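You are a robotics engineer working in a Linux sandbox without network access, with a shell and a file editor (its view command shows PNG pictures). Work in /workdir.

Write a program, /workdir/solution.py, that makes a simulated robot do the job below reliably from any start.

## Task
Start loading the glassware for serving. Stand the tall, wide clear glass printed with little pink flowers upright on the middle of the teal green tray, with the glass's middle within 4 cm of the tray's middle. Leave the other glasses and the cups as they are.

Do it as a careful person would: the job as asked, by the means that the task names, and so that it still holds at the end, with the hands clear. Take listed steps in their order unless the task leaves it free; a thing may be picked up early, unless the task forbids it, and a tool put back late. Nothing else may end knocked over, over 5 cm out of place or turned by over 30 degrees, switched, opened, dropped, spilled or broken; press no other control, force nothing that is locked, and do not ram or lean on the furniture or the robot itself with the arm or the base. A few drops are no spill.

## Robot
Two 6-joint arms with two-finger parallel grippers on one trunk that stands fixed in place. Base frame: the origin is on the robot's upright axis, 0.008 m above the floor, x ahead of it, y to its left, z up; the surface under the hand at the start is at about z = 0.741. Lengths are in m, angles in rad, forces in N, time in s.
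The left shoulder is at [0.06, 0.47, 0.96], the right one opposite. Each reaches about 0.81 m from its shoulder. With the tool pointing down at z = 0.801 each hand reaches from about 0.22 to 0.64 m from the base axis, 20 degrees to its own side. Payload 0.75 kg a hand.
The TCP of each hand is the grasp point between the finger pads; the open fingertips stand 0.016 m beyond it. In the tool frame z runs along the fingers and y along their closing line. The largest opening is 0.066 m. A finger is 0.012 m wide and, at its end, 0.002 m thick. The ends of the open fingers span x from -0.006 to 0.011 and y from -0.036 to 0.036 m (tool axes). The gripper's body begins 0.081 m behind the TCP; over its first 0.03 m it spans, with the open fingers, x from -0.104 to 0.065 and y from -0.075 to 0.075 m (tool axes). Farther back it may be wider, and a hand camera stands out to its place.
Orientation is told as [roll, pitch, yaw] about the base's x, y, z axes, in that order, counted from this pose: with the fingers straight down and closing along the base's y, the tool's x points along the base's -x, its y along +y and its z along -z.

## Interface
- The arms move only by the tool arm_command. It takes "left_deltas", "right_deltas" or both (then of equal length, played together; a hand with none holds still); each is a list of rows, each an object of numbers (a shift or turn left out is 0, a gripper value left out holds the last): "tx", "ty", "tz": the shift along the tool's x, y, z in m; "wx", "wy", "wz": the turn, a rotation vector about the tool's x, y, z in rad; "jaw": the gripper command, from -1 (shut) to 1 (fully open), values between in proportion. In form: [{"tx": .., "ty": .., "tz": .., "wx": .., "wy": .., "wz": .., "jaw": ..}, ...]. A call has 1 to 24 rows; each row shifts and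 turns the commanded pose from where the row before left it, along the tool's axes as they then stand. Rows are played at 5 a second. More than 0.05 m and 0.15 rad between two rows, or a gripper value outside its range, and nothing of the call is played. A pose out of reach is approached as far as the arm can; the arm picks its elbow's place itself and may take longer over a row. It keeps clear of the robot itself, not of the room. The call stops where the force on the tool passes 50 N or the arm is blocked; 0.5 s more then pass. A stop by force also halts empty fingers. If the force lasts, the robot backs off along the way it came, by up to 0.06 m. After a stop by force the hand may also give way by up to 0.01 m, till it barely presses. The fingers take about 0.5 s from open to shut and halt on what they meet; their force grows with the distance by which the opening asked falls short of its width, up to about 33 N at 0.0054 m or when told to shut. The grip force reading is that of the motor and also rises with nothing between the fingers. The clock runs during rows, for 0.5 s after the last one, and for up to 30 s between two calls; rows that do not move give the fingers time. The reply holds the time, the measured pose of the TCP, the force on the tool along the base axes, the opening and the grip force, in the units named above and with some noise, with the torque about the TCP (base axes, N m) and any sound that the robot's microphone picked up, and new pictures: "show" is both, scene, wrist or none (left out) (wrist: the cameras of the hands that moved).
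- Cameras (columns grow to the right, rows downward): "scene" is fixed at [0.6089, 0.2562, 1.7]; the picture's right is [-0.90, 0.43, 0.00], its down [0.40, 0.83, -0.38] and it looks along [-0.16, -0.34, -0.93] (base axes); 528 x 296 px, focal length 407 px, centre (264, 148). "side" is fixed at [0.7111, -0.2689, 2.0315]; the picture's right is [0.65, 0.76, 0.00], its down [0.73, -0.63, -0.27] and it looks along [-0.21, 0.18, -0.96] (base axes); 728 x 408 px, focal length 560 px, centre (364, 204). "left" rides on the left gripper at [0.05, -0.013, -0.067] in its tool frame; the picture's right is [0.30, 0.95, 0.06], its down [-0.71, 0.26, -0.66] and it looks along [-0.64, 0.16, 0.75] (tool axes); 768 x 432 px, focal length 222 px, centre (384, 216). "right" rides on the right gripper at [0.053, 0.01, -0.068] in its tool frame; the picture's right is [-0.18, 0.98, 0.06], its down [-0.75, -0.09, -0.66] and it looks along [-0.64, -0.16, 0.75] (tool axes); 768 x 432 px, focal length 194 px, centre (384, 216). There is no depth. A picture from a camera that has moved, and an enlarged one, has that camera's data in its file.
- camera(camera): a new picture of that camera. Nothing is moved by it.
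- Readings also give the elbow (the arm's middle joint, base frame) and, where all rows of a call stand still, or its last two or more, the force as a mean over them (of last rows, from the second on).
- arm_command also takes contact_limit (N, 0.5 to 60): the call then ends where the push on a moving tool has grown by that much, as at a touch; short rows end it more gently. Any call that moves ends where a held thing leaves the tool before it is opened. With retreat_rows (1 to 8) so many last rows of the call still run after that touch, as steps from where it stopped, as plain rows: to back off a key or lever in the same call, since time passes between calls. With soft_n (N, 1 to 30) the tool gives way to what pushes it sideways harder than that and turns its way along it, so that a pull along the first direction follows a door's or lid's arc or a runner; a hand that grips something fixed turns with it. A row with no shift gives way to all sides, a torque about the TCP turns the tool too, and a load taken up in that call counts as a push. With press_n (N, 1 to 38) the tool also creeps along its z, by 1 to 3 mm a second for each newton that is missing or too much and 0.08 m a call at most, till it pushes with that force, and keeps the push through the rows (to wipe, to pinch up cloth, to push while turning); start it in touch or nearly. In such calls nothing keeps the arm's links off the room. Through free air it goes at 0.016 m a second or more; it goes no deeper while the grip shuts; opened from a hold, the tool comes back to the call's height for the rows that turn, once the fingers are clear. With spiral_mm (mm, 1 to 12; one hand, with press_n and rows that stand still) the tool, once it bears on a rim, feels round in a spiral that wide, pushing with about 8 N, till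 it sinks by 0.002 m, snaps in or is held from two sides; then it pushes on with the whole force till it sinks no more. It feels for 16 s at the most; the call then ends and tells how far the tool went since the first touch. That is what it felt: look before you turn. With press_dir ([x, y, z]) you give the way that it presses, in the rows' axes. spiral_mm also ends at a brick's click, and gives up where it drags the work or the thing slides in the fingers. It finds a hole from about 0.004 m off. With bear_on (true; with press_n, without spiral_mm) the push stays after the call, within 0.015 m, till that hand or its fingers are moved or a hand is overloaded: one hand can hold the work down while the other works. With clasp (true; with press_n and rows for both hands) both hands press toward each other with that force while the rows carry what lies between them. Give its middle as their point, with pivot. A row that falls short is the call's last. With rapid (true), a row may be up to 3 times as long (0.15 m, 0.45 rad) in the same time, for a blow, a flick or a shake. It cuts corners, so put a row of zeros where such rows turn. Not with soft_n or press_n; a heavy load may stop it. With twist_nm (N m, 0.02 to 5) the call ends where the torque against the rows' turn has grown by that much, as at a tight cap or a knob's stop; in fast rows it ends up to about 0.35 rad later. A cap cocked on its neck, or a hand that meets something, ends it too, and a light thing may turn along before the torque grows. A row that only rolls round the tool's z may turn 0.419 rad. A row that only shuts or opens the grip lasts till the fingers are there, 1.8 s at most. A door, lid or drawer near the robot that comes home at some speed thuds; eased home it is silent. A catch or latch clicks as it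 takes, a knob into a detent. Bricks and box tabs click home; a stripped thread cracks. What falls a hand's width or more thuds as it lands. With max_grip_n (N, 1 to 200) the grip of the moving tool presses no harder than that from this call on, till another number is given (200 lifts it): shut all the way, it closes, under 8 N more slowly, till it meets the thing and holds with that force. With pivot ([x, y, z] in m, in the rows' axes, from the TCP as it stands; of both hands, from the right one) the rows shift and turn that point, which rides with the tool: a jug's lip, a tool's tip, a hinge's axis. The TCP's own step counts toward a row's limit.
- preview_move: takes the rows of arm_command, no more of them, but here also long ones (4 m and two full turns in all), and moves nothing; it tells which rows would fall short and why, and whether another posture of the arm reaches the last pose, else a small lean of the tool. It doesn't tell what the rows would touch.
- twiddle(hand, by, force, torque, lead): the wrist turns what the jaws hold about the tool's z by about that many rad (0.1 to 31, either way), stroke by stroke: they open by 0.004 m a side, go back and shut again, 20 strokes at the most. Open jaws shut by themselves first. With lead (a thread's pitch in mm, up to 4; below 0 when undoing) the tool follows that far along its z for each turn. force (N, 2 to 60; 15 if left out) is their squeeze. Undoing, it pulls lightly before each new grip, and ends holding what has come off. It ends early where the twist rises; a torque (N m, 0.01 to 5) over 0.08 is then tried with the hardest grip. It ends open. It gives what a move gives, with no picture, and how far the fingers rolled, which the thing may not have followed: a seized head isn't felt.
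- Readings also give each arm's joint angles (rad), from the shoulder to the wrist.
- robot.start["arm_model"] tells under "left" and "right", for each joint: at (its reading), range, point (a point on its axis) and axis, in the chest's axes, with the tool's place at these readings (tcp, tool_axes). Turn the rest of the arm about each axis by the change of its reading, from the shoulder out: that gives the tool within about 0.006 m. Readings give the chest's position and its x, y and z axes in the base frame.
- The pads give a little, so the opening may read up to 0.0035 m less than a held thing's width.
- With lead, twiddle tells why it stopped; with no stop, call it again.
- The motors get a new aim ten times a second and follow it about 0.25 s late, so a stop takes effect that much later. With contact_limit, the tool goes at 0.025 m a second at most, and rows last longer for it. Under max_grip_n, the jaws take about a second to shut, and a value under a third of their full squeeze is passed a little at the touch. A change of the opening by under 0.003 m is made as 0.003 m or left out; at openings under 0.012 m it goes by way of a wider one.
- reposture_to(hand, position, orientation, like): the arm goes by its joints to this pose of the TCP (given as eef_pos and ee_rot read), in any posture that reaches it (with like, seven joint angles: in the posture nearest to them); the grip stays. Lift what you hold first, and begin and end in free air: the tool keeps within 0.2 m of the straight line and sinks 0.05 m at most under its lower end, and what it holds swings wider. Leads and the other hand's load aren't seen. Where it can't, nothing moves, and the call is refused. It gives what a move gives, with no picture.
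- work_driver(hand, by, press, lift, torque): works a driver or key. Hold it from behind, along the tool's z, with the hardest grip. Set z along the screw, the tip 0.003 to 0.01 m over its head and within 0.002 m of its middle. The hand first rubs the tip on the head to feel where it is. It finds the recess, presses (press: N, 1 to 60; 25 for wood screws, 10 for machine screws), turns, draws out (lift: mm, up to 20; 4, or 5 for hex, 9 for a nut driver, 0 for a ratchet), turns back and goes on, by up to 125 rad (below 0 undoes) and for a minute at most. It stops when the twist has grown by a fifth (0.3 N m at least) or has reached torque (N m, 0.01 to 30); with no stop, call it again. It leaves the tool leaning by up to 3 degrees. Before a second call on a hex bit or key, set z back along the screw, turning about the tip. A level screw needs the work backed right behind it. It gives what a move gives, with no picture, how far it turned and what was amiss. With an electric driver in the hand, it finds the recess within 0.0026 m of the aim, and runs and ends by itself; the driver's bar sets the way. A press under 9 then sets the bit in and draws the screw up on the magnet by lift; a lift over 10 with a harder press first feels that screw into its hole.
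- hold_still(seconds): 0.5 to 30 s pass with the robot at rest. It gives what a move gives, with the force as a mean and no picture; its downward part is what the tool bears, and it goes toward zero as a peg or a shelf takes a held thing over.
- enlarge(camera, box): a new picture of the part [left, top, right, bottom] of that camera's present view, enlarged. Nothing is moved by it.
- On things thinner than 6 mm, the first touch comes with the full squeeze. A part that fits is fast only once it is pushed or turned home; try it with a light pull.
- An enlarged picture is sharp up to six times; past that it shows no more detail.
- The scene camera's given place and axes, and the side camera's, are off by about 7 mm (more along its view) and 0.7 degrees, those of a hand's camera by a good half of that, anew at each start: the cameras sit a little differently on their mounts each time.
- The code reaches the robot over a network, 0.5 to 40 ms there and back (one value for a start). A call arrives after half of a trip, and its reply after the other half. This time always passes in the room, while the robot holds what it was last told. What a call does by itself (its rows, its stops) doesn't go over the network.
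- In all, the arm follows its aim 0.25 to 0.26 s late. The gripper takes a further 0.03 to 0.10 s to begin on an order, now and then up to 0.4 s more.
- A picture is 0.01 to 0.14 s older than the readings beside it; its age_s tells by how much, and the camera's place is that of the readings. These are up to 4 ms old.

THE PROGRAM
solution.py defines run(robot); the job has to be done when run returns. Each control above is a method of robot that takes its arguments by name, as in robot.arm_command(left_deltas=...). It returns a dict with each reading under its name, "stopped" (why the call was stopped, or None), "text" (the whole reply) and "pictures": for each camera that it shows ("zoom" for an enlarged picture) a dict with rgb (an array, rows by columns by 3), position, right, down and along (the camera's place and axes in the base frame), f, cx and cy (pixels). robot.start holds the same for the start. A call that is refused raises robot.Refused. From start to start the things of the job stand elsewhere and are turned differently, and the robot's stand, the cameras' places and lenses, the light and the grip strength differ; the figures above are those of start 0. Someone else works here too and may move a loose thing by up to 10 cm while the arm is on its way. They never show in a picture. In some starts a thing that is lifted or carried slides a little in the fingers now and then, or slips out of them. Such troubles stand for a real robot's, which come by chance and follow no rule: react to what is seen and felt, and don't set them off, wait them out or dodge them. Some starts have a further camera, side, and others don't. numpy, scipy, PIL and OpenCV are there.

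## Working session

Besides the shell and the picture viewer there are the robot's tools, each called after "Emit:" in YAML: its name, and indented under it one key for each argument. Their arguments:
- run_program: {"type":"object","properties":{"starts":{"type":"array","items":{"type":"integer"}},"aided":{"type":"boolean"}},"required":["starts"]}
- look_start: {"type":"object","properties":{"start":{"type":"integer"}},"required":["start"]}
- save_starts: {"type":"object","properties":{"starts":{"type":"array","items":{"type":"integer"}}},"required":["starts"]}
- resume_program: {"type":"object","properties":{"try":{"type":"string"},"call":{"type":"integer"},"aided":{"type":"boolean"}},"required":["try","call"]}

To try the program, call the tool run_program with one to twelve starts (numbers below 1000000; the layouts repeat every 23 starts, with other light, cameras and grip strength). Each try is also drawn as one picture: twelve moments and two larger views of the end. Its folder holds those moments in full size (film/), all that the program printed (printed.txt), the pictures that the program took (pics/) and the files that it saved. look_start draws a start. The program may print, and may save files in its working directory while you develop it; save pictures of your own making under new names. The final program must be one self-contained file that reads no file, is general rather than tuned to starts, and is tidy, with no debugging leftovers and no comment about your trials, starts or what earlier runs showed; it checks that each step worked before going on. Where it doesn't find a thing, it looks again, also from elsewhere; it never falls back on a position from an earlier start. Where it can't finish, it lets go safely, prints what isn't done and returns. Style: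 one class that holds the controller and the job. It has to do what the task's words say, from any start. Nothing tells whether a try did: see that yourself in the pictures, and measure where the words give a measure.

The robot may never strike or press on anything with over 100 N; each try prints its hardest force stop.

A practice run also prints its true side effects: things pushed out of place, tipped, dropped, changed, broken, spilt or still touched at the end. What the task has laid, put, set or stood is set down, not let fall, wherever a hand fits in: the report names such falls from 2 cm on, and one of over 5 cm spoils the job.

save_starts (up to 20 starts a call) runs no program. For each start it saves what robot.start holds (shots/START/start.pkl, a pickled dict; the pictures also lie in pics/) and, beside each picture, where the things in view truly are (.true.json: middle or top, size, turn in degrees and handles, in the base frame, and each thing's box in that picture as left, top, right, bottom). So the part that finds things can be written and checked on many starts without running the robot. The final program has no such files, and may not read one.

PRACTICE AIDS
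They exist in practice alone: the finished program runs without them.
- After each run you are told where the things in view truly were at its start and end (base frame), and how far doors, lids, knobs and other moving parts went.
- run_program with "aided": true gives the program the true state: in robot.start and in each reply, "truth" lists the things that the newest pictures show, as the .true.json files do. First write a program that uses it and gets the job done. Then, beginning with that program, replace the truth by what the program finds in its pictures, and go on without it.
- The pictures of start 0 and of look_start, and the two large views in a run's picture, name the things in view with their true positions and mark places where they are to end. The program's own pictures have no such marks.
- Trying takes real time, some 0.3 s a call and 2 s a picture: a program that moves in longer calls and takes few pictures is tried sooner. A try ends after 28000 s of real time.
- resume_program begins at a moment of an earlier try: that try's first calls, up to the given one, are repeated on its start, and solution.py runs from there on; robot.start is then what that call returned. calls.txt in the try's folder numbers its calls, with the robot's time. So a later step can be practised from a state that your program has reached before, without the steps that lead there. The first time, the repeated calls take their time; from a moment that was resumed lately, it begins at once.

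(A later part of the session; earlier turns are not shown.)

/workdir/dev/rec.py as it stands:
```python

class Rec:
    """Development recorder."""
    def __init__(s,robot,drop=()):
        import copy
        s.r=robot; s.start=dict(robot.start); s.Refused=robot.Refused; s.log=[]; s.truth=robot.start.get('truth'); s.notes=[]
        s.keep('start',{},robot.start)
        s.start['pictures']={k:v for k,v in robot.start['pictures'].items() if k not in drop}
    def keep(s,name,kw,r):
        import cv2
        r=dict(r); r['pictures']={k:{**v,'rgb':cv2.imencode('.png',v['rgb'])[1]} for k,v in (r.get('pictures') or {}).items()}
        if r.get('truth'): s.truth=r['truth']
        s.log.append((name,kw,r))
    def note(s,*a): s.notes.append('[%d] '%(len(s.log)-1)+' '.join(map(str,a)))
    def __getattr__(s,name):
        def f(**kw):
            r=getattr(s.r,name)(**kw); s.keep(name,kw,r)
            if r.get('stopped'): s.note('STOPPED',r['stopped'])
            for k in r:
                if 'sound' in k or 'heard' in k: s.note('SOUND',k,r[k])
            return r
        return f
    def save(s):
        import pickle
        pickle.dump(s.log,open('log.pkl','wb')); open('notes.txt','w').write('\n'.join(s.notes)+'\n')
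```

Emit:
run_program:
  starts: [11,13,14,15,16,18,19,20,21,22,26,27]
  aided: true

```text
start 11: the program ran to its end; ended at 76 s after 56 calls; force stops 0; side effects: none; picture: runs/011_start11/film.png
truly, at the start (base frame, m): floral glass middle [0.392, -0.052, 0.813], turned 25.0 degrees; tray green top [0.648, 0.124, 0.75], turned 87.0 degrees; short glass middle [0.409, 0.189, 0.792], turned 147.0 degrees; short glass middle [0.387, 0.104, 0.792], turned 100.0 degrees; plain highball glass middle [0.342, 0.034, 0.817], turned -25.0 degrees; slim glass middle [0.385, -0.138, 0.819], turned -25.0 degrees; faceted glass middle [0.365, -0.241, 0.809], turned 37.0 degrees; short glass middle [0.396, 0.355, 0.792], turned 113.0 degrees; dimpled glass middle [0.517, 0.334, 0.789], turned 100.0 degrees; plastic cup middle [0.309, -0.332, 0.799], turned -83.0 degrees; mint plastic cup middle [0.438, -0.314, 0.799], turned -115.0 degrees; tray middle [0.648, 0.124, 0.757], turned 87.0 degrees; dimpled glass middle [0.623, 0.335, 0.789], turned 25.0 degrees; dimpled glass middle [0.502, 0.43, 0.789], turned 100.0 degrees; plastic cup middle [0.399, -0.405, 0.799], turned -75.0 degrees; short glass middle [0.362, 0.463, 0.792], turned 119.0 degrees
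truly, at the end (base frame, m): floral glass middle [0.65, 0.126, 0.817], turned 24.0 degrees; tray green top [0.648, 0.124, 0.75], turned 87.0 degrees; plastic cup middle [0.309, -0.332, 0.799], turned -83.0 degrees; short glass middle [0.362, 0.463, 0.792], turned 119.0 degrees; short glass middle [0.396, 0.355, 0.792], turned 113.0 degrees; faceted glass middle [0.365, -0.241, 0.809], turned 37.0 degrees; plastic cup middle [0.399, -0.405, 0.799], turned -75.0 degrees; dimpled glass middle [0.449, 0.521, 0.789], turned 75.0 degrees; mint plastic cup middle [0.438, -0.314, 0.799], turned -115.0 degrees; slim glass middle [0.385, -0.138, 0.819], turned -25.0 degrees; dimpled glass middle [0.502, 0.43, 0.789], turned 100.0 degrees; coaster middle [0.338, 0.641, 0.749], turned 94.0 degrees; dimpled glass middle [0.517, 0.334, 0.789], turned 100.0 degrees; short glass middle [0.409, 0.189, 0.792], turned 147.0 degrees; pale grey plastic cup middle [0.504, -0.362, 0.799], turned 85.0 degrees; navy plastic cup middle [0.48, -0.458, 0.799], turned -115.0 degrees
The flowered glass stands 0.4 cm from the teal tray's middle.

start 13: the program ran to its end; ended at 95 s after 60 calls; force stops 0; side effects: none; picture: runs/011_start13/film.png
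truly, at the start (base frame, m): floral glass middle [0.366, 0.203, 0.743], turned 75.0 degrees; tray green top [0.398, 0.48, 0.687], turned 134.0 degrees; tray middle [0.398, 0.48, 0.693], turned 134.0 degrees; dimpled glass middle [0.233, 0.593, 0.721], turned 75.0 degrees; dimpled glass middle [0.172, 0.518, 0.721], turned 150.0 degrees; short glass middle [0.226, 0.357, 0.724], turned 150.0 degrees; short glass middle [0.254, 0.291, 0.724], turned 150.0 degrees; short glass middle [0.13, 0.42, 0.724], turned 138.0 degrees; dimpled glass middle [0.327, 0.712, 0.721], turned 110.0 degrees; dimpled glass middle [0.163, 0.657, 0.721], turned 150.0 degrees; plain highball glass middle [0.276, 0.219, 0.746], turned 25.0 degrees; dimpled glass middle [0.231, 0.732, 0.721], turned 150.0 degrees; tray middle [0.579, 0.298, 0.693], turned 134.0 degrees; slim glass middle [0.421, 0.148, 0.748], turned 25.0 degrees; sponge middle [0.213, 0.842, 0.699]; teaspoon middle [0.09, 0.772, 0.69], turned -136.0 degrees
truly, at the end (base frame, m): floral glass middle [0.412, 0.475, 0.746], turned 83.0 degrees; tray green top [0.398, 0.48, 0.687], turned 134.0 degrees; dimpled glass middle [0.163, 0.657, 0.721], turned 150.0 degrees; dimpled glass middle [0.057, 0.654, 0.721], turned 100.0 degrees; dimpled glass middle [0.231, 0.732, 0.721], turned 150.0 degrees; dimpled glass middle [0.233, 0.593, 0.721], turned 75.0 degrees; dimpled glass middle [0.172, 0.518, 0.721], turned 150.0 degrees; teaspoon middle [0.09, 0.772, 0.69], turned -136.0 degrees; dimpled glass middle [0.327, 0.712, 0.721], turned 110.0 degrees; sponge middle [0.213, 0.842, 0.699]; coaster middle [-0.058, 0.669, 0.686], turned 135.0 degrees; short glass middle [0.13, 0.42, 0.724], turned 138.0 degrees
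The flowered glass stands 1.5 cm from the teal tray's middle.

start 14: the program ran to its end; ended at 130 s after 85 calls; force stops 0; side effects: none; picture: runs/011_start14/film.png
truly, at the start (base frame, m): floral glass middle [0.402, -0.029, 0.794], turned 31.0 degrees; tray green top [0.655, 0.16, 0.731], turned 90.0 degrees; short glass middle [0.396, 0.326, 0.773], turned 121.0 degrees; short glass middle [0.391, 0.208, 0.773], turned 104.0 degrees; dimpled glass middle [0.51, 0.357, 0.77], turned 103.0 degrees; slim glass middle [0.405, -0.117, 0.8], turned -22.0 degrees; faceted glass middle [0.382, -0.209, 0.79], turned 93.0 degrees; dimpled glass middle [0.489, 0.452, 0.77], turned 103.0 degrees; short glass middle [0.393, 0.122, 0.773], turned 103.0 degrees; dimpled glass middle [0.614, 0.365, 0.77], turned 28.0 degrees; plain highball glass middle [0.353, 0.051, 0.798], turned -22.0 degrees; short glass middle [0.33, 0.46, 0.773], turned 134.0 degrees; plastic cup middle [0.346, -0.326, 0.779], turned -67.0 degrees; mint plastic cup middle [0.467, -0.289, 0.779], turned -112.0 degrees; dimpled glass middle [0.612, 0.469, 0.77], turned 103.0 degrees; dimpled glass middle [0.431, 0.539, 0.77], turned 78.0 degrees
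truly, at the end (base frame, m): floral glass middle [0.668, 0.158, 0.798], turned 13.0 degrees; tray green top [0.655, 0.16, 0.731], turned 90.0 degrees; water jug middle [0.344, 0.79, 0.814], turned 58.0 degrees; coaster middle [0.314, 0.652, 0.729], turned 97.0 degrees; plastic cup middle [0.346, -0.326, 0.779], turned -67.0 degrees; short glass middle [0.33, 0.46, 0.773], turned 134.0 degrees; plastic cup middle [0.433, -0.381, 0.779], turned -72.0 degrees; dimpled glass middle [0.431, 0.539, 0.77], turned 78.0 degrees; navy plastic cup middle [0.517, -0.429, 0.779], turned -112.0 degrees; coaster middle [0.455, 0.651, 0.729], turned 88.0 degrees; mint plastic cup middle [0.467, -0.289, 0.779], turned -112.0 degrees
Setback: the glass's rim isn't where it was.
The flowered glass stands 1.2 cm from the teal tray's middle.

start 15: the program ran to its end; ended at 96 s after 61 calls; force stops 0; side effects: none; picture: runs/011_start15/film.png
truly, at the start (base frame, m): floral glass middle [0.367, 0.226, 0.721], turned 68.0 degrees; tray green top [0.39, 0.498, 0.663], turned 136.0 degrees; slim glass middle [0.418, 0.165, 0.726], turned 26.0 degrees; short glass middle [0.25, 0.304, 0.702], turned 151.0 degrees; plain highball glass middle [0.273, 0.233, 0.725], turned 26.0 degrees; short glass middle [0.187, 0.375, 0.702], turned 178.0 degrees; faceted glass middle [0.467, 0.121, 0.717], turned 101.0 degrees; plastic cup middle [0.511, 0.015, 0.707], turned -72.0 degrees; tray middle [0.39, 0.498, 0.669], turned 136.0 degrees; dimpled glass middle [0.164, 0.526, 0.699], turned 151.0 degrees; dimpled glass middle [0.223, 0.6, 0.699], turned 76.0 degrees; mint plastic cup middle [0.571, 0.102, 0.707], turned -64.0 degrees; tray middle [0.57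, 0.317, 0.669], turned 135.0 degrees; dimpled glass middle [0.294, 0.67, 0.699], turned 126.0 degrees; plastic cup middle [0.612, 0.023, 0.707], turned -24.0 degrees; dimpled glass middle [0.088, 0.57, 0.699], turned 151.0 degrees
truly, at the end (base frame, m): floral glass middle [0.389, 0.5, 0.725], turned 71.0 degrees; tray green top [0.39, 0.498, 0.663], turned 136.0 degrees; dimpled glass middle [0.048, 0.658, 0.699], turned 101.0 degrees; dimpled glass middle [0.151, 0.663, 0.699], turned 151.0 degrees; dimpled glass middle [0.088, 0.57, 0.699], turned 151.0 degrees; dimpled glass middle [0.217, 0.738, 0.699], turned 151.0 degrees; dimpled glass middle [0.223, 0.6, 0.699], turned 76.0 degrees; dimpled glass middle [0.164, 0.526, 0.699], turned 151.0 degrees; teaspoon middle [0.077, 0.774, 0.666], turned -135.0 degrees; coaster middle [-0.066, 0.669, 0.662], turned 136.0 degrees; short glass middle [0.111, 0.451, 0.702], turned 151.0 degrees; water jug middle [-0.227, 0.68, 0.745], turned 106.0 degrees; dimpled glass middle [0.294, 0.67, 0.699], turned 126.0 degrees
The flowered glass stands 0.3 cm from the teal tray's middle.

start 16: the program ran to its end; ended at 94 s after 58 calls; force stops 0; side effects: none; picture: runs/011_start16/film.png
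truly, at the start (base frame, m): floral glass middle [0.379, -0.042, 0.814], turned 13.0 degrees; tray green top [0.618, 0.136, 0.749], turned 86.0 degrees; slim glass middle [0.365, -0.128, 0.82], turned -23.0 degrees; faceted glass middle [0.363, -0.202, 0.809], turned 52.0 degrees; plain highball glass middle [0.316, 0.043, 0.818], turned -23.0 degrees; short glass middle [0.391, 0.186, 0.792], turned 102.0 degrees; short glass middle [0.379, 0.317, 0.792], turned 112.0 degrees; plastic cup middle [0.32, -0.286, 0.797], turned -108.0 degrees; short glass middle [0.359, 0.114, 0.792], turned 102.0 degrees; mint plastic cup middle [0.423, -0.303, 0.797], turned -113.0 degrees; dimpled glass middle [0.483, 0.349, 0.789], turned 102.0 degrees; short glass middle [0.32, 0.423, 0.792], turned 88.0 degrees; dimpled glass middle [0.466, 0.445, 0.789], turned 102.0 degrees; pale grey plastic cup middle [0.49, -0.349, 0.797], turned 87.0 degrees; plastic cup middle [0.386, -0.395, 0.797], turned -73.0 degrees; dimpled glass middle [0.589, 0.353, 0.789], turned 27.0 degrees
truly, at the end (base frame, m): floral glass middle [0.621, 0.133, 0.818], turned 6.0 degrees; tray green top [0.619, 0.136, 0.749], turned 86.0 degrees; plastic cup middle [0.386, -0.395, 0.797], turned -73.0 degrees; plastic cup middle [0.32, -0.286, 0.797], turned -108.0 degrees; water jug middle [0.328, 0.79, 0.839], turned 57.0 degrees; short glass middle [0.32, 0.423, 0.792], turned 88.0 degrees; coaster middle [0.294, 0.652, 0.748], turned 96.0 degrees; dimpled glass middle [0.409, 0.534, 0.789], turned 77.0 degrees; navy plastic cup middle [0.469, -0.446, 0.797], turned -113.0 degrees; mint plastic cup middle [0.423, -0.303, 0.797], turned -113.0 degrees; pale grey plastic cup middle [0.49, -0.349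, 0.797], turned 87.0 degrees; olive plastic cup middle [0.537, -0.496, 0.797], turned -73.0 degrees; coaster middle [0.437, 0.647, 0.748], turned 87.0 degrees; dimpled glass middle [0.466, 0.445, 0.789], turned 102.0 degrees; faceted glass middle [0.363, -0.202, 0.809], turned 52.0 degrees; dimpled glass middle [0.51, 0.542, 0.789], turned 52.0 degrees
The flowered glass stands 0.4 cm from the teal tray's middle.

start 18: the program ran to its end; ended at 218 s after 146 calls; force stops 0; side effects: floral glass was let fall 4 cm into its place; picture: runs/011_start18/film.png
truly, at the start (base frame, m): floral glass middle [0.492, -0.035, 0.824], turned 43.0 degrees; tray green top [0.708, 0.176, 0.76], turned 96.0 degrees; short glass middle [0.473, 0.186, 0.803], turned 112.0 degrees; short glass middle [0.453, 0.11, 0.803], turned 112.0 degrees; plain highball glass middle [0.423, 0.031, 0.829], turned -13.0 degrees; short glass middle [0.444, 0.303, 0.803], turned 117.0 degrees; short glass middle [0.347, 0.411, 0.803], turned 61.0 degrees; dimpled glass middle [0.537, 0.364, 0.8], turned 112.0 degrees; slim glass middle [0.501, -0.131, 0.831], turned -13.0 degrees; plastic cup middle [0.443, -0.291, 0.808], turned -66.0 degrees; faceted glass middle [0.512, -0.204, 0.82], turned 62.0 degrees; dimpled glass middle [0.502, 0.457, 0.8], turned 112.0 degrees; dimpled glass middle [0.641, 0.387, 0.8], turned 37.0 degrees; tray middle [0.708, 0.176, 0.767], turned 96.0 degrees; dimpled glass middle [0.431, 0.536, 0.8], turned 87.0 degrees; dimpled glass middle [0.624, 0.493, 0.8], turned 112.0 degrees
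truly, at the end (base frame, m): floral glass middle [0.497, -0.044, 0.824], turned 45.0 degrees; tray green top [0.708, 0.176, 0.76], turned 96.0 degrees; short glass middle [0.347, 0.411, 0.803], turned 61.0 degrees; plastic cup middle [0.443, -0.291, 0.808], turned -66.0 degrees; short glass middle [0.444, 0.303, 0.803], turned 117.0 degrees; faceted glass middle [0.512, -0.204, 0.82], turned 62.0 degrees; short glass middle [0.473, 0.186, 0.803], turned 112.0 degrees; plastic cup middle [0.569, -0.393, 0.808], turned -63.0 degrees; short glass middle [0.453, 0.11, 0.803], turned 112.0 degrees; slim glass middle [0.501, -0.131, 0.831], turned -13.0 degrees; dimpled glass middle [0.431, 0.536, 0.8], turned 87.0 degrees
Setback: the glass's rim isn't where it was.
Setback: the glass has slid toward the fingertips and needs a new grip.
Setback: the left arm was stopped in row 7 (left hand): the held thing left the tool; the commanded pose is now the measured one.
Setback: the glass's rim isn't where it was.
Setback: the glass's rim isn't where it was.
Setback: the glass's rim isn't where it was.
Not done: the flowered glass isn't seen standing on the middle of the teal tray.

start 19: the program ran to its end; ended at 135 s after 86 calls; force stops 0; side effects: none; picture: runs/011_start19/film.png
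truly, at the start (base frame, m): floral glass middle [0.383, -0.096, 0.809], turned 41.0 degrees; tray green top [0.613, 0.095, 0.745], turned 92.0 degrees; slim glass middle [0.383, -0.192, 0.815], turned -18.0 degrees; plain highball glass middle [0.319, -0.026, 0.814], turned -18.0 degrees; faceted glass middle [0.387, -0.284, 0.805], turned 50.0 degrees; short glass middle [0.376, 0.162, 0.788], turned 105.0 degrees; short glass middle [0.355, 0.049, 0.788], turned 107.0 degrees; short glass middle [0.358, 0.275, 0.788], turned 107.0 degrees; plastic cup middle [0.322, -0.365, 0.792], turned -104.0 degrees; dimpled glass middle [0.458, 0.295, 0.785], turned 107.0 degrees; mint plastic cup middle [0.457, -0.362, 0.792], turned -108.0 degrees; short glass middle [0.321, 0.375, 0.788], turned 102.0 degrees; dimpled glass middle [0.432, 0.389, 0.785], turned 107.0 degrees; plastic cup middle [0.429, -0.458, 0.792], turned -68.0 degrees; pale grey plastic cup middle [0.529, -0.402, 0.792], turned 92.0 degrees; dimpled glass middle [0.586, 0.299, 0.785], turned 20.0 degrees
truly, at the end (base frame, m): floral glass middle [0.626, 0.095, 0.813], turned 88.0 degrees; tray green top [0.613, 0.095, 0.745], turned 92.0 degrees; plastic cup middle [0.322, -0.365, 0.792], turned -104.0 degrees; dimpled glass middle [0.367, 0.474, 0.785], turned 82.0 degrees; short glass middle [0.321, 0.375, 0.788], turned 102.0 degrees; plastic cup middle [0.429, -0.458, 0.792], turned -68.0 degrees; water jug middle [0.264, 0.722, 0.842], turned 62.0 degrees; coaster middle [0.242, 0.581, 0.744], turned 101.0 degrees; dimpled glass middle [0.432, 0.389, 0.785], turned 107.0 degrees; faceted glass middle [0.387, -0.284, 0.805], turned 50.0 degrees; mint plastic cup middle [0.457, -0.362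, 0.792], turned -108.0 degrees; dimpled glass middle [0.467, 0.491, 0.785], turned 57.0 degrees; short glass middle [0.358, 0.275, 0.788], turned 107.0 degrees; coaster middle [0.384, 0.589, 0.744], turned 92.0 degrees; navy plastic cup middle [0.517, -0.501, 0.792], turned -108.0 degrees; pale grey plastic cup middle [0.529, -0.402, 0.792], turned 92.0 degrees
Setback: the left arm was stopped in row 7 (left hand): the held thing left the tool; the commanded pose is now the measured one.
The flowered glass stands 1.5 cm from the teal tray's middle.

start 20: the program ran to its end; ended at 103 s after 63 calls; force stops 0; side effects: none; picture: runs/011_start20/film.png
truly, at the start (base frame, m): floral glass middle [0.385, -0.071, 0.797], turned 27.0 degrees; tray green top [0.625, 0.127, 0.736], turned 92.0 degrees; slim glass middle [0.392, -0.161, 0.803], turned -18.0 degrees; plain highball glass middle [0.33, 0.004, 0.801], turned -18.0 degrees; faceted glass middle [0.397, -0.234, 0.793], turned 57.0 degrees; short glass middle [0.344, 0.085, 0.777], turned 55.0 degrees; short glass middle [0.388, 0.178, 0.777], turned 83.0 degrees; short glass middle [0.359, 0.278, 0.777], turned 75.0 degrees; plastic cup middle [0.337, -0.351, 0.782], turned -137.0 degrees; mint plastic cup middle [0.465, -0.329, 0.782], turned -108.0 degrees; dimpled glass middle [0.468, 0.321, 0.774], turned 107.0 degrees; short glass middle [0.299, 0.388, 0.777], turned 122.0 degrees; plastic cup middle [0.437, -0.423, 0.782], turned -68.0 degrees; pale grey plastic cup middle [0.536, -0.369, 0.782], turned 92.0 degrees; dimpled glass middle [0.442, 0.415, 0.774], turned 107.0 degrees; tray middle [0.63, -0.158, 0.743], turned 91.0 degrees
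truly, at the end (base frame, m): floral glass middle [0.635, 0.115, 0.801], turned 20.0 degrees; tray green top [0.625, 0.127, 0.736], turned 92.0 degrees; water jug middle [0.275, 0.744, 0.825], turned 62.0 degrees; coaster middle [0.254, 0.604, 0.735], turned 101.0 degrees; plastic cup middle [0.337, -0.351, 0.782], turned -137.0 degrees; plastic cup middle [0.437, -0.423, 0.782], turned -68.0 degrees; dimpled glass middle [0.378, 0.498, 0.774], turned 82.0 degrees; coaster middle [0.395, 0.612, 0.735], turned 92.0 degrees; short glass middle [0.299, 0.388, 0.777], turned 122.0 degrees; navy plastic cup middle [0.524, -0.467, 0.782], turned -108.0 degrees; mint plastic cup middle [0.465, -0.329, 0.782], turned -108.0 degrees; dimpled glass middle [0.477, 0.515, 0.774], turned 57.0 degrees; faceted glass middle [0.397, -0.234, 0.793], turned 57.0 degrees; pale grey plastic cup middle [0.536, -0.369, 0.782], turned 92.0 degrees; dimpled glass middle [0.442, 0.415, 0.774], turned 107.0 degrees
The flowered glass stands 1.4 cm from the teal tray's middle.

start 21: the program ran to its end; ended at 323 s after 226 calls; force stops 6, the hardest at 50 N; side effects: none; picture: runs/011_start21/film.png
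truly, at the start (base frame, m): floral glass middle [0.409, -0.093, 0.714], turned 35.0 degrees; tray green top [0.609, 0.084, 0.656], turned 92.0 degrees; dimpled glass middle [0.467, 0.257, 0.692], turned 108.0 degrees; dimpled glass middle [0.559, 0.271, 0.692], turned 33.0 degrees; short glass middle [0.372, 0.227, 0.695], turned 97.0 degrees; short glass middle [0.4, 0.129, 0.695], turned 114.0 degrees; dimpled glass middle [0.442, 0.339, 0.692], turned 108.0 degrees; short glass middle [0.356, 0.321, 0.695], turned 108.0 degrees; dimpled glass middle [0.55, 0.364, 0.692], turned 108.0 degrees; slim glass middle [0.408, -0.172, 0.72], turned -17.0 degrees; faceted glass middle [0.414, -0.237, 0.711], turned 58.0 degrees; dimpled glass middle [0.657, 0.273, 0.692], turned 83.0 degrees; short glass middle [0.38, 0.04, 0.695], turned 108.0 degrees; plastic cup middle [0.372, -0.328, 0.698], turned -71.0 degrees; dimpled glass middle [0.472, 0.429, 0.692], turned 58.0 degrees; tray middle [0.609, 0.084, 0.662], turned 92.0 degrees
truly, at the end (base frame, m): floral glass middle [0.419, -0.078, 0.714], turned 61.0 degrees; tray green top [0.609, 0.084, 0.656], turned 92.0 degrees; plastic cup middle [0.372, -0.328, 0.698], turned -71.0 degrees; short glass middle [0.356, 0.321, 0.695], turned 108.0 degrees; dimpled glass middle [0.384, 0.413, 0.692], turned 83.0 degrees; short glass middle [0.372, 0.227, 0.695], turned 97.0 degrees; water jug middle [0.289, 0.629, 0.736], turned 63.0 degrees; faceted glass middle [0.414, -0.237, 0.711], turned 58.0 degrees; plastic cup middle [0.452, -0.404, 0.698], turned -67.0 degrees; dimpled glass middle [0.442, 0.339, 0.692], turned 108.0 degrees; coaster middle [0.272, 0.505, 0.656], turned 102.0 degrees
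Setback: the left arm was stopped in row 6 (left hand): the force on the tool passed its limit at 50 N (the readings are from after the stop); the commanded pose is now the measured one.
Setback: the left arm was stopped in row 7 (left hand): the force on the tool passed its limit at 50 N (the readings are from after the stop); the commanded pose is now the measured one.
Setback: the left arm was stopped in row 3 (left hand): the force on the tool passed its limit at 50 N (the readings are from after the stop); the commanded pose is now the measured one.
Setback: the left arm was stopped in row 7 (left hand): the force on the tool passed its limit at 50 N (the readings are from after the stop); the commanded pose is now the measured one.
Setback: the left arm was stopped in row 8 (left hand): the force on the tool passed its limit at 50 N (the readings are from after the stop); the commanded pose is now the measured one.
Setback: the left arm was stopped in row 3 (left hand): the force on the tool passed its limit at 50 N (the readings are from after the stop); the commanded pose is now the measured one.
Not done: the flowered glass isn't seen standing on the middle of the teal tray.

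start 22: the program ran to its end; ended at 90 s after 61 calls; force stops 0; side effects: none; picture: runs/011_start22/film.png
truly, at the start (base frame, m): floral glass middle [0.406, -0.069, 0.716], turned 32.0 degrees; tray green top [0.61, 0.12, 0.66], turned 92.0 degrees; slim glass middle [0.414, -0.147, 0.721], turned -16.0 degrees; faceted glass middle [0.42, -0.212, 0.712], turned 59.0 degrees; short glass middle [0.375, 0.137, 0.697], turned 93.0 degrees; short glass middle [0.377, 0.244, 0.697], turned 135.0 degrees; plastic cup middle [0.411, -0.294, 0.704], turned -106.0 degrees; short glass middle [0.382, 0.067, 0.697], turned 109.0 degrees; plain highball glass middle [0.353, -0.001, 0.72], turned -16.0 degrees; mint plastic cup middle [0.484, -0.295, 0.704], turned -106.0 degrees; dimpled glass middle [0.467, 0.287, 0.694], turned 109.0 degrees; short glass middle [0.355, 0.351, 0.697], turned 109.0 degrees; dimpled glass middle [0.441, 0.37, 0.694], turned 109.0 degrees; plastic cup middle [0.462, -0.38, 0.704], turned -66.0 degrees; pale grey plastic cup middle [0.549, -0.328, 0.704], turned 94.0 degrees; dimpled glass middle [0.56, 0.303, 0.694], turned 34.0 degrees
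truly, at the end (base frame, m): floral glass middle [0.621, 0.122, 0.72], turned 45.0 degrees; tray green top [0.61, 0.12, 0.66], turned 92.0 degrees; water jug middle [0.282, 0.661, 0.735], turned 64.0 degrees; dimpled glass middle [0.381, 0.444, 0.694], turned 84.0 degrees; coaster middle [0.267, 0.535, 0.659], turned 103.0 degrees; plastic cup middle [0.411, -0.294, 0.704], turned -106.0 degrees; plastic cup middle [0.462, -0.38, 0.704], turned -66.0 degrees; short glass middle [0.355, 0.351, 0.697], turned 109.0 degrees; coaster middle [0.393, 0.546, 0.659], turned 94.0 degrees
The flowered glass stands 1.4 cm from the teal tray's middle.

start 26: the program ran to its end; ended at 91 s after 63 calls; force stops 0; side effects: none; picture: runs/011_start26/film.png
truly, at the start (base frame, m): floral glass middle [0.378, 0.175, 0.704], turned 71.0 degrees; tray green top [0.43, 0.449, 0.65], turned 131.0 degrees; dimpled glass middle [0.215, 0.494, 0.683], turned 147.0 degrees; dimpled glass middle [0.278, 0.562, 0.683], turned 72.0 degrees; short glass middle [0.229, 0.354, 0.686], turned 100.0 degrees; short glass middle [0.167, 0.419, 0.686], turned 143.0 degrees; tray middle [0.43, 0.449, 0.656], turned 131.0 degrees; dimpled glass middle [0.363, 0.634, 0.683], turned 100.0 degrees; short glass middle [0.284, 0.271, 0.686], turned 147.0 degrees; dimpled glass middle [0.213, 0.628, 0.683], turned 147.0 degrees; dimpled glass middle [0.282, 0.696, 0.683], turned 147.0 degrees; plain highball glass middle [0.301, 0.201, 0.707], turned 22.0 degrees; teaspoon middle [0.149, 0.742, 0.653], turned -139.0 degrees; slim glass middle [0.417, 0.105, 0.709], turned 37.0 degrees; sponge middle [0.271, 0.804, 0.661]; tray middle [0.597, 0.261, 0.656], turned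 131.0 degrees
truly, at the end (base frame, m): floral glass middle [0.429, 0.448, 0.707], turned 67.0 degrees; tray green top [0.43, 0.449, 0.65], turned 131.0 degrees; dimpled glass middle [0.215, 0.494, 0.683], turned 147.0 degrees; dimpled glass middle [0.278, 0.562, 0.683], turned 72.0 degrees; short glass middle [0.167, 0.419, 0.686], turned 143.0 degrees; short glass middle [0.229, 0.354, 0.686], turned 100.0 degrees; dimpled glass middle [0.213, 0.628, 0.683], turned 147.0 degrees; short glass middle [0.284, 0.271, 0.686], turned 147.0 degrees
Setback: the hand's camera doesn't find the flowered glass where it stood.
The flowered glass stands 0.2 cm from the teal tray's middle.

start 27: the program ran to its end; ended at 91 s after 63 calls; force stops 0; side effects: none; picture: runs/011_start27/film.png
truly, at the start (base frame, m): floral glass middle [0.402, -0.059, 0.708], turned 41.0 degrees; tray green top [0.587, 0.127, 0.652], turned 95.0 degrees; dimpled glass middle [0.441, 0.292, 0.687], turned 111.0 degrees; dimpled glass middle [0.553, 0.316, 0.687], turned 18.0 degrees; dimpled glass middle [0.413, 0.372, 0.687], turned 111.0 degrees; short glass middle [0.333, 0.259, 0.69], turned 130.0 degrees; short glass middle [0.37, 0.169, 0.69], turned 112.0 degrees; slim glass middle [0.404, -0.135, 0.713], turned -14.0 degrees; faceted glass middle [0.366, -0.21, 0.704], turned 84.0 degrees; dimpled glass middle [0.518, 0.401, 0.687], turned 111.0 degrees; short glass middle [0.329, 0.35, 0.69], turned 111.0 degrees; plastic cup middle [0.366, -0.293, 0.693], turned -108.0 degrees; dimpled glass middle [0.649, 0.319, 0.687], turned 80.0 degrees; dimpled glass middle [0.438, 0.463, 0.687], turned 61.0 degrees; mint plastic cup middle [0.478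, -0.278, 0.693], turned -104.0 degrees; dimpled glass middle [0.352, 0.442, 0.687], turned 86.0 degrees
truly, at the end (base frame, m): floral glass middle [0.589, 0.123, 0.712], turned 47.0 degrees; tray green top [0.587, 0.127, 0.652], turned 95.0 degrees; short glass middle [0.329, 0.35, 0.69], turned 111.0 degrees; dimpled glass middle [0.352, 0.442, 0.687], turned 86.0 degrees; plastic cup middle [0.366, -0.293, 0.693], turned -108.0 degrees; faceted glass middle [0.366, -0.21, 0.704], turned 84.0 degrees; water jug middle [0.246, 0.651, 0.726], turned 66.0 degrees; dimpled glass middle [0.413, 0.372, 0.687], turned 111.0 degrees; short glass middle [0.333, 0.259, 0.69], turned 130.0 degrees; dimpled glass middle [0.438, 0.463, 0.687], turned 61.0 degrees; coaster middle [0.237, 0.527, 0.651], turned 105.0 degrees
The flowered glass stands 0.1 cm from the teal tray's middle.
```

```bash
cd /workdir && ls && cat build.sh && wc -l dev/*.py && cat dev/vision.py
```

```text
band.py
build.sh
calls.py
core.py
data.py
dev
dump.py
fing.py
fing2.py
fing3.py
lag.py
lg.py
mm.py
mont.py
notes.sh
pics
replay.py
rf.py
rp1.py
rp2.py
rp3.py
rp4.py
runs
shots
solution.py
start0
t.py
tl.py
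v
zf.py
#!/bin/bash
# build.sh [dev|noside|final]
cd /workdir
cat dev/vision.py dev/control.py > core.py
cp core.py solution.py
[ "$1" = final ] && exit
[ "$1" = noside ] && echo "DROP=('side',)" >> solution.py || echo "DROP=()" >> solution.py
cat dev/rec.py dev/trace.py >> solution.py
    50 dev/aided0.py
   693 dev/control.py
   548 dev/control_v1.py
    26 dev/exp1.py
    29 dev/exp2.py
    15 dev/kin.py
   111 dev/motion0.py
    25 dev/rec.py
    34 dev/trace.py
   316 dev/vision.py
   314 dev/vision_v1.py
  2161 total
"""Stands the glass with the pink flowers upright on the middle of the teal tray.

The glass is wider than the gripper opens, so it is pinched by its wall, one finger inside and one outside. The fixed
cameras find the tray and the rims. The hand's camera guides the fingers and watches the glass while it is carried.
"""
from itertools import product
from types import SimpleNamespace as Record

import cv2
import numpy as np
from scipy import ndimage
from scipy.optimize import least_squares
from scipy.spatial.transform import Rotation

UP = np.array([0.0, 0.0, 1.0])

# Proportions of the things; their size and place are measured.
TRAY_WIDTH = 0.70      # of the tray's length
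TRAY_CORNER = 0.075    # of the tray's length
TRAY_LIP = 0.057       # of the tray's length
TABLE_HEIGHT = 1.89    # of the tray's length: a first guess, which the hand's camera betters
GLASS_RADIUS = 0.111   # of the tray's length, give or take some percent
GLASS_HEIGHT = 3.11    # of the rim's radius
TAPER = 0.085          # slope of the glass's wall
FLOWERS = 6            # so many pink marks on a glass make it the printed one


# ---------------------------------------------------------------- geometry

def norm(v):
    return np.linalg.norm(v, axis=-1)


def unit(v):
    return v / np.maximum(norm(v), 1e-12)[..., None]


def turn(vector):
    return Rotation.from_rotvec(vector).as_matrix()


def turn_of(matrix):
    return Rotation.from_matrix(matrix).as_rotvec()


def tilt_to(normal):
    """The shortest turn that takes the vertical to this direction."""
    axis = np.cross(UP, normal)
    return turn(unit(axis) * np.arctan2(norm(axis), normal[2]))


def compass(angle):
    angle = np.asarray(angle, float)
    return np.stack([np.cos(angle), np.sin(angle), 0 * angle], -1)


def circle(centre, radius, normal=UP, count=48):
    return centre + radius * compass(np.arange(count) * 2 * np.pi / count) @ tilt_to(normal).T


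def share_of_turn(offsets):
    """How much of the way round the origin these points reach."""
    return len(np.unique(np.floor(np.arctan2(offsets[:, 1], offsets[:, 0]) * 30 / np.pi))) / 60


def turned(view, matrix, position=None):
    """The same picture with its camera turned, and set elsewhere if a position is given."""
    return {**view, **{axis: matrix @ view[axis] for axis in ("right", "down", "along")},
            "position": view["position"] if position is None else position}


def project(view, points):
    d = np.asarray(points) - view["position"]
    flat = np.stack([d @ view["right"], d @ view["down"]], -1)
    return [view["cx"] - 0.5, view["cy"] - 0.5] + view["f"] * flat / np.maximum(d @ view["along"], 1e-3)[..., None]


def rays(view, pixels):
    flat = (np.asarray(pixels, float) + 0.5 - [view["cx"], view["cy"]]) / view["f"]
    return view["along"] + flat[..., :1] * view["right"] + flat[..., 1:] * view["down"]


def on_plane(view, pixels, point, normal=UP):
    """Where the pixels' rays meet a plane under the camera; very far off for those that miss it."""
    d = rays(view, pixels)
    return view["position"] + d * ((point - view["position"]) @ normal / np.minimum(d @ normal, -1e-3))[..., None]


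def pixel_size(view, point):
    return max((point - view["position"]) @ view["along"], 0.02) / view["f"]


# ---------------------------------------------------------------- pictures

def chroma(rgb, blur=1.0):
    """The logarithms of red over green and of blue over green."""
    level = np.log(cv2.GaussianBlur(rgb.astype(np.float32), (0, 0), blur) + 4)
    return level[..., ::2] - level[..., 1:2]


def colour_cast(rgb):
    """The chroma of the commonest pale surface, which is taken for grey."""
    hues = chroma(rgb)
    hues = hues[(rgb[..., 1] > 50) & (np.abs(hues).max(2) < 0.3)]
    if len(hues) < 100:
        return np.zeros(2)
    cast = np.median(hues, 0)
    for _ in range(6):
        cast = np.average(hues, 0, np.exp(-(norm(hues - cast) / 0.07) ** 2) + 1e-9)
    return cast


def outside_tray(points, shape):
    """Signed distance of points from the outline of a tray (x, y, yaw, length)."""
    x, y, yaw, length = shape
    local = np.abs((points[:, :2] - [x, y]) @ turn(yaw * UP)[:2, :2])
    q = local - length * (np.array([0.5, TRAY_WIDTH / 2]) - TRAY_CORNER)
    return norm(np.maximum(q, 0)) + np.minimum(q.max(1), 0) - length * TRAY_CORNER


def fit_tray(view, patch):
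    """Lays the tray's outline on a patch of the picture; parts of it may be hidden."""
    eye, level = view["position"], 0.74 * UP
    edge = np.vstack(cv2.findContours(patch.astype(np.uint8), cv2.RETR_EXTERNAL, cv2.CHAIN_APPROX_NONE)[0])[:, 0]
    edge = edge[((edge > 1) & (edge < np.array(patch.shape[::-1]) - 2)).all(1)]
    edge = edge[norm(on_plane(view, edge, level)[:, :2]) < 2.0]
    if len(edge) < 60:
        return None
    edge = edge[::len(edge) // 300 + 1]

    def laid(tilt):
        return on_plane(turned(view, turn([*tilt, 0])), edge, level)

    def misses(x):
        return np.r_[outside_tray(laid(x[4:]), x[:4]), 0.003 * x[4:] / view["slack"]]

    def loss(z):
        rho = np.array([np.log1p(z), 1 / (1 + z), -1 / (1 + z) ** 2])
        rho[:, -2:] = z[-2:], (1, 1), (0, 0)
        return rho

    middle, sides, angle = cv2.minAreaRect(laid((0, 0))[:, :2].astype(np.float32))
    fits = [least_squares(misses, [*(middle + shift * compass(yaw)[:2]), yaw, width / TRAY_WIDTH, 0, 0],
                          loss=loss, f_scale=0.003, max_nfev=40)
            for yaw, width in ((np.radians(angle), sides[1]), (np.radians(angle + 90), sides[0]))
            for shift in (-0.06, 0.0, 0.06)]
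    x, y, yaw, length, *tilt = min(fits, key=lambda fit: fit.cost).x
    miss = outside_tray(laid(tilt), (x, y, yaw, length))
    cover = share_of_turn((laid(tilt)[np.abs(miss) < 0.006, :2] - [x, y]) @ turn(yaw * UP)[:2, :2] / [1, TRAY_WIDTH])
    scale = eye[2] / (eye[2] - level[2] + (TABLE_HEIGHT + TRAY_LIP) * length)
    if cover < 0.42 or np.mean(miss > 0.015) > 0.15 or not 0.29 < scale * length < 0.47:
        return None
    return Record(centre=eye + scale * (np.array([x, y, level[2]]) - eye), yaw=yaw, length=scale * length, cover=cover)


def find_tray(view):
    """The teal tray in a picture: the middle of its lip, its yaw and its length."""
    hues = chroma(view["rgb"]) - view["cast"]
    red, blue = hues[..., 0], hues[..., 1]
    greenish = (blue > -0.12) & (blue < -0.75 * red) & (view["rgb"][..., 1] > 18)
    found = []
    for least in (0.09, 0.14, 0.22):
        mask = cv2.morphologyEx((greenish & (red < -least)).astype(np.uint8), cv2.MORPH_OPEN, np.ones((3, 3)))
        mask = cv2.morphologyEx(mask, cv2.MORPH_CLOSE, np.ones((5, 5)))
        mask = cv2.morphologyEx(mask, cv2.MORPH_OPEN, np.ones((7, 7)))
        _, labels, stats, _ = cv2.connectedComponentsWithStats(mask)
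        patches = [label for label in 1 + np.argsort(-stats[1:, cv2.CC_STAT_AREA])[:4]
                   if stats[label, cv2.CC_STAT_AREA] > 300 and np.median(red[labels == label]) < -0.19]
        found += [fit_tray(view, np.isin(labels, patches[:count + 1])) for count in range(len(patches))]
    found = list(filter(None, found))
    if not found:
        return None
    # Glare on the lip shrinks a patch, so of the fits that agree the longer ones count for more.
    plainest = max(found, key=lambda tray: tray.cover)
    alike = [tray for tray in found if tray.length < 1.07 * plainest.length
             and norm(tray.centre - plainest.centre) < 0.07]
    return max(alike, key=lambda tray: tray.cover + 8 * tray.length)


def dark_lines(rgb, widths):
    """Points on thin dark lines, and the direction across the line at each."""
    grey = np.log(rgb.astype(np.float32).mean(2) + 20)
    points, across = [], []
    for sigma in widths:
        gx, gy, gxx, gxy, gyy = (ndimage.gaussian_filter(grey - grey.mean(), sigma, order=order, truncate=5)
                                 for order in ((0, 1), (1, 0), (0, 2), (1, 1), (2, 0)))
        bend = (gxx + gyy) / 2 + np.hypot((gxx - gyy) / 2, gxy)
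        angle = np.arctan2(2 * gxy, gxx - gyy) / 2
        nx, ny = np.cos(angle), np.sin(angle)
        offset = -(gx * nx + gy * ny) / np.maximum(bend, 1e-9)
        strong = bend > max(0.02 / sigma ** 2, 3.5 * np.median(np.abs(bend)))
        rows, cols = np.nonzero(strong & (np.abs(offset) < 0.6))
        normal = np.stack([nx[rows, cols], ny[rows, cols]], 1)
        points.append(np.stack([cols, rows], 1) + offset[rows, cols, None] * normal)
        across.append(normal)
    return np.vstack(points), np.vstack(across)


def ring_miss(view, pixels, centre, radius, normal):
    """How many pixels each point lies outside a ring's image, and the outward direction there."""
    here, right, below = (norm(on_plane(view, pixels + step, centre, normal) - centre)
                          for step in ((0, 0), (0.1, 0), (0, 0.1)))
    slope = np.stack([right - here, below - here], 1) / 0.1
    return (here - radius) / np.maximum(norm(slope), 1e-9), unit(slope), here


def fit_ring(view, lines, centre, radius, normal, rule=None):
    """Settles a nearly level ring on the dark lines, at the same height; a rule of the ring is to come out zero."""
    outline = project(view, circle(centre, 1.4 * radius, normal))
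    near = ((lines[0] > outline.min(0)) & (lines[0] < outline.max(0))).all(1)
    pixels, across = lines[0][near], lines[1][near]
    tight, slack = max(0.7, 0.0007 / pixel_size(view, centre)), view["slack"]

    def ring(x):
        return centre + [x[0], x[1], 0], x[2], unit(UP + [x[3], x[4], 0])

    def on_ring(x, within):
        miss, outward, distance = ring_miss(view, pixels, *ring(x))
        return pixels[(np.abs(miss) < within) & (np.abs((outward * across).sum(1)) > 0.93)
                      & (np.abs(distance - x[2]) < 0.25 * x[2])]

    def misses(x, points):
        return np.r_[np.arcsinh(2 * ring_miss(view, points, *ring(x))[0] / tight), x[3:] / slack,
                     rule(*ring(x)) if rule else 0]

    x = np.array([0, 0, radius, *normal[:2] / normal[2]])
    for within in (4 * tight, 2.5 * tight, 1.5 * tight):
        chosen = on_ring(x, within)
        if len(chosen) < 15:
            return None
        x = least_squares(misses, x, x_scale=[0.002, 0.002, 0.002, slack, slack], max_nfev=6,
                          args=(chosen[::len(chosen) // 150 + 1],)).x
    middle, radius, normal = ring(x)
    return Record(centre=middle, radius=radius, normal=normal,
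                  cover=share_of_turn(on_plane(view, on_ring(x, tight), middle, normal) - middle))


def ring_votes(view, lines, spot, span, radii, normal, count):
    """The likeliest circles (votes, middle, radius, normal) in the plane through a spot, within `span` of it."""
    pixels, across = lines
    axes = tilt_to(normal)[:, :2]
    points = (on_plane(view, pixels, spot, normal) - spot) @ axes
    along = (on_plane(view, pixels + across[:, ::-1] * [-0.1, 0.1], spot, normal) - spot) @ axes - points
    inward = unit(along)[:, ::-1] * [-1, 1]
    cell = max(0.002, 0.8 * pixel_size(view, spot))
    size = 2 * int(span / cell) + 1
    sizes = np.arange(radii[0], radii[1] + cell / 2, cell)
    votes = np.zeros((len(sizes), size, size), np.float32)
    for layer, radius in zip(votes, sizes):
        for sign in (-1, 1):
            index = np.rint((points + sign * radius * inward) / cell) + size // 2
            ok = ((index >= 0) & (index < size)).all(1)
            np.add.at(layer, tuple(index[ok].astype(int).T), np.minimum(10 * norm(along[ok]), 0.005) / radius)
    votes = ndimage.gaussian_filter(votes, (0.5, 1, 1))
    peaks = np.argwhere((votes == ndimage.maximum_filter(votes, 5)) & (votes > 0))
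    peaks = peaks[np.argsort(-votes[tuple(peaks.T)])[:count]]
    return [(votes[tuple(p)], spot + axes @ ((p[1:] - size // 2) * cell), sizes[p[0]], normal) for p in peaks]


def find_rings(view, spot, span, radii, count=60, rule=None):
    """The rims of glasses near a spot, each as if it were at the spot's height; the plainest first."""
    width = 0.001 / pixel_size(view, spot)
    lines = dark_lines(view["rgb"], {max(0.8, 0.6 * width), max(0.8, 1.3 * width)})
    ahead = unit((spot - view["position"]) * [1, 1, 0])
    tilts = np.arange(-2, 2.1, 0.5) * view["slack"] if view["slack"] > 0.02 else [0]
    guesses = [guess for tilt in tilts
               for guess in ring_votes(view, lines, spot, span, radii, unit(UP + tilt * ahead), count)]
    guesses.sort(key=lambda guess: -guess[0])
    fits = [fit_ring(view, lines, *guess[1:], rule) for guess in guesses[:count]]
    rings = []
    for ring in sorted(filter(None, fits), key=lambda ring: -ring.cover):
        if (ring.cover > 0.35 and radii[0] < ring.radius < radii[1]
                and all(norm(ring.centre - other.centre) + 3 * max(0, ring.radius - other.radius) > 0.6 * other.radius
                        for other in rings)):
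            rings.append(ring)
    return rings


def glass_outline(ring):
    """Points round the rim and round the foot of a glass of the wanted shape with this rim."""
    height = GLASS_HEIGHT * ring.radius
    return np.vstack([circle(ring.centre, ring.radius, ring.normal),
                      circle(ring.centre - height * ring.normal, ring.radius - TAPER * height, ring.normal)])


def pink_spots(view, point):
    """The pixels of the small pink marks, of about a flower's size at this point."""
    millimetre = 0.001 / pixel_size(view, point)
    hues = chroma(view["rgb"], max(0.9, 0.45 * millimetre)) - view["cast"]
    coarse = np.clip(hues * 150 + 128, 0, 255).astype(np.uint8)
    around = np.dstack([cv2.medianBlur(coarse[..., k].copy(), 2 * int(min(7 * millimetre, 40)) + 3) for k in (0, 1)])
    more = hues - (around.astype(np.float32) - 127.5) / 150
    least = max(0.06, 6 * np.median(np.abs(more[..., 0])))
    pink = ((more[..., 0] > least) & (hues[..., 0] > 0.03) & (hues[..., 1] > -0.01)
            & (more[..., 1] > -0.1 * more[..., 0]) & (more[..., 1] < 0.8 * more[..., 0])
            & (cv2.blur(view["rgb"][..., 0], (3, 3)) > 45))
    _, _, stats, middles = cv2.connectedComponentsWithStats(pink.astype(np.uint8))
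    small = (stats[:, cv2.CC_STAT_AREA] > max(2, 0.7 * millimetre ** 2)) & (stats[:, 2:4].max(1) < 16 * millimetre)
    spots = []
    for middle in middles[small]:
        if all(norm(middle - other) > 8 * millimetre for other in spots):
            spots.append(middle)
    return spots


def flowered(view, rings):
    """Of these rims, the one whose glass bears the pink flowers, if any."""
    if not rings:
        return None
    spots = pink_spots(view, rings[0].centre - 0.06 * UP)
    for ring in rings:
        hull = cv2.convexHull(project(view, glass_outline(ring)).astype(np.float32))
        ring.flowers = sum(cv2.pointPolygonTest(hull, tuple(map(float, spot)), False) > 0 for spot in spots)
    enough = max(FLOWERS, 0.6 * max(ring.flowers for ring in rings), 0.5 * len(spots))
    return max((ring for ring in rings if ring.flowers >= enough and ring.cover > 0.5),
               key=lambda ring: ring.cover * ring.radius ** 2, default=None)
```

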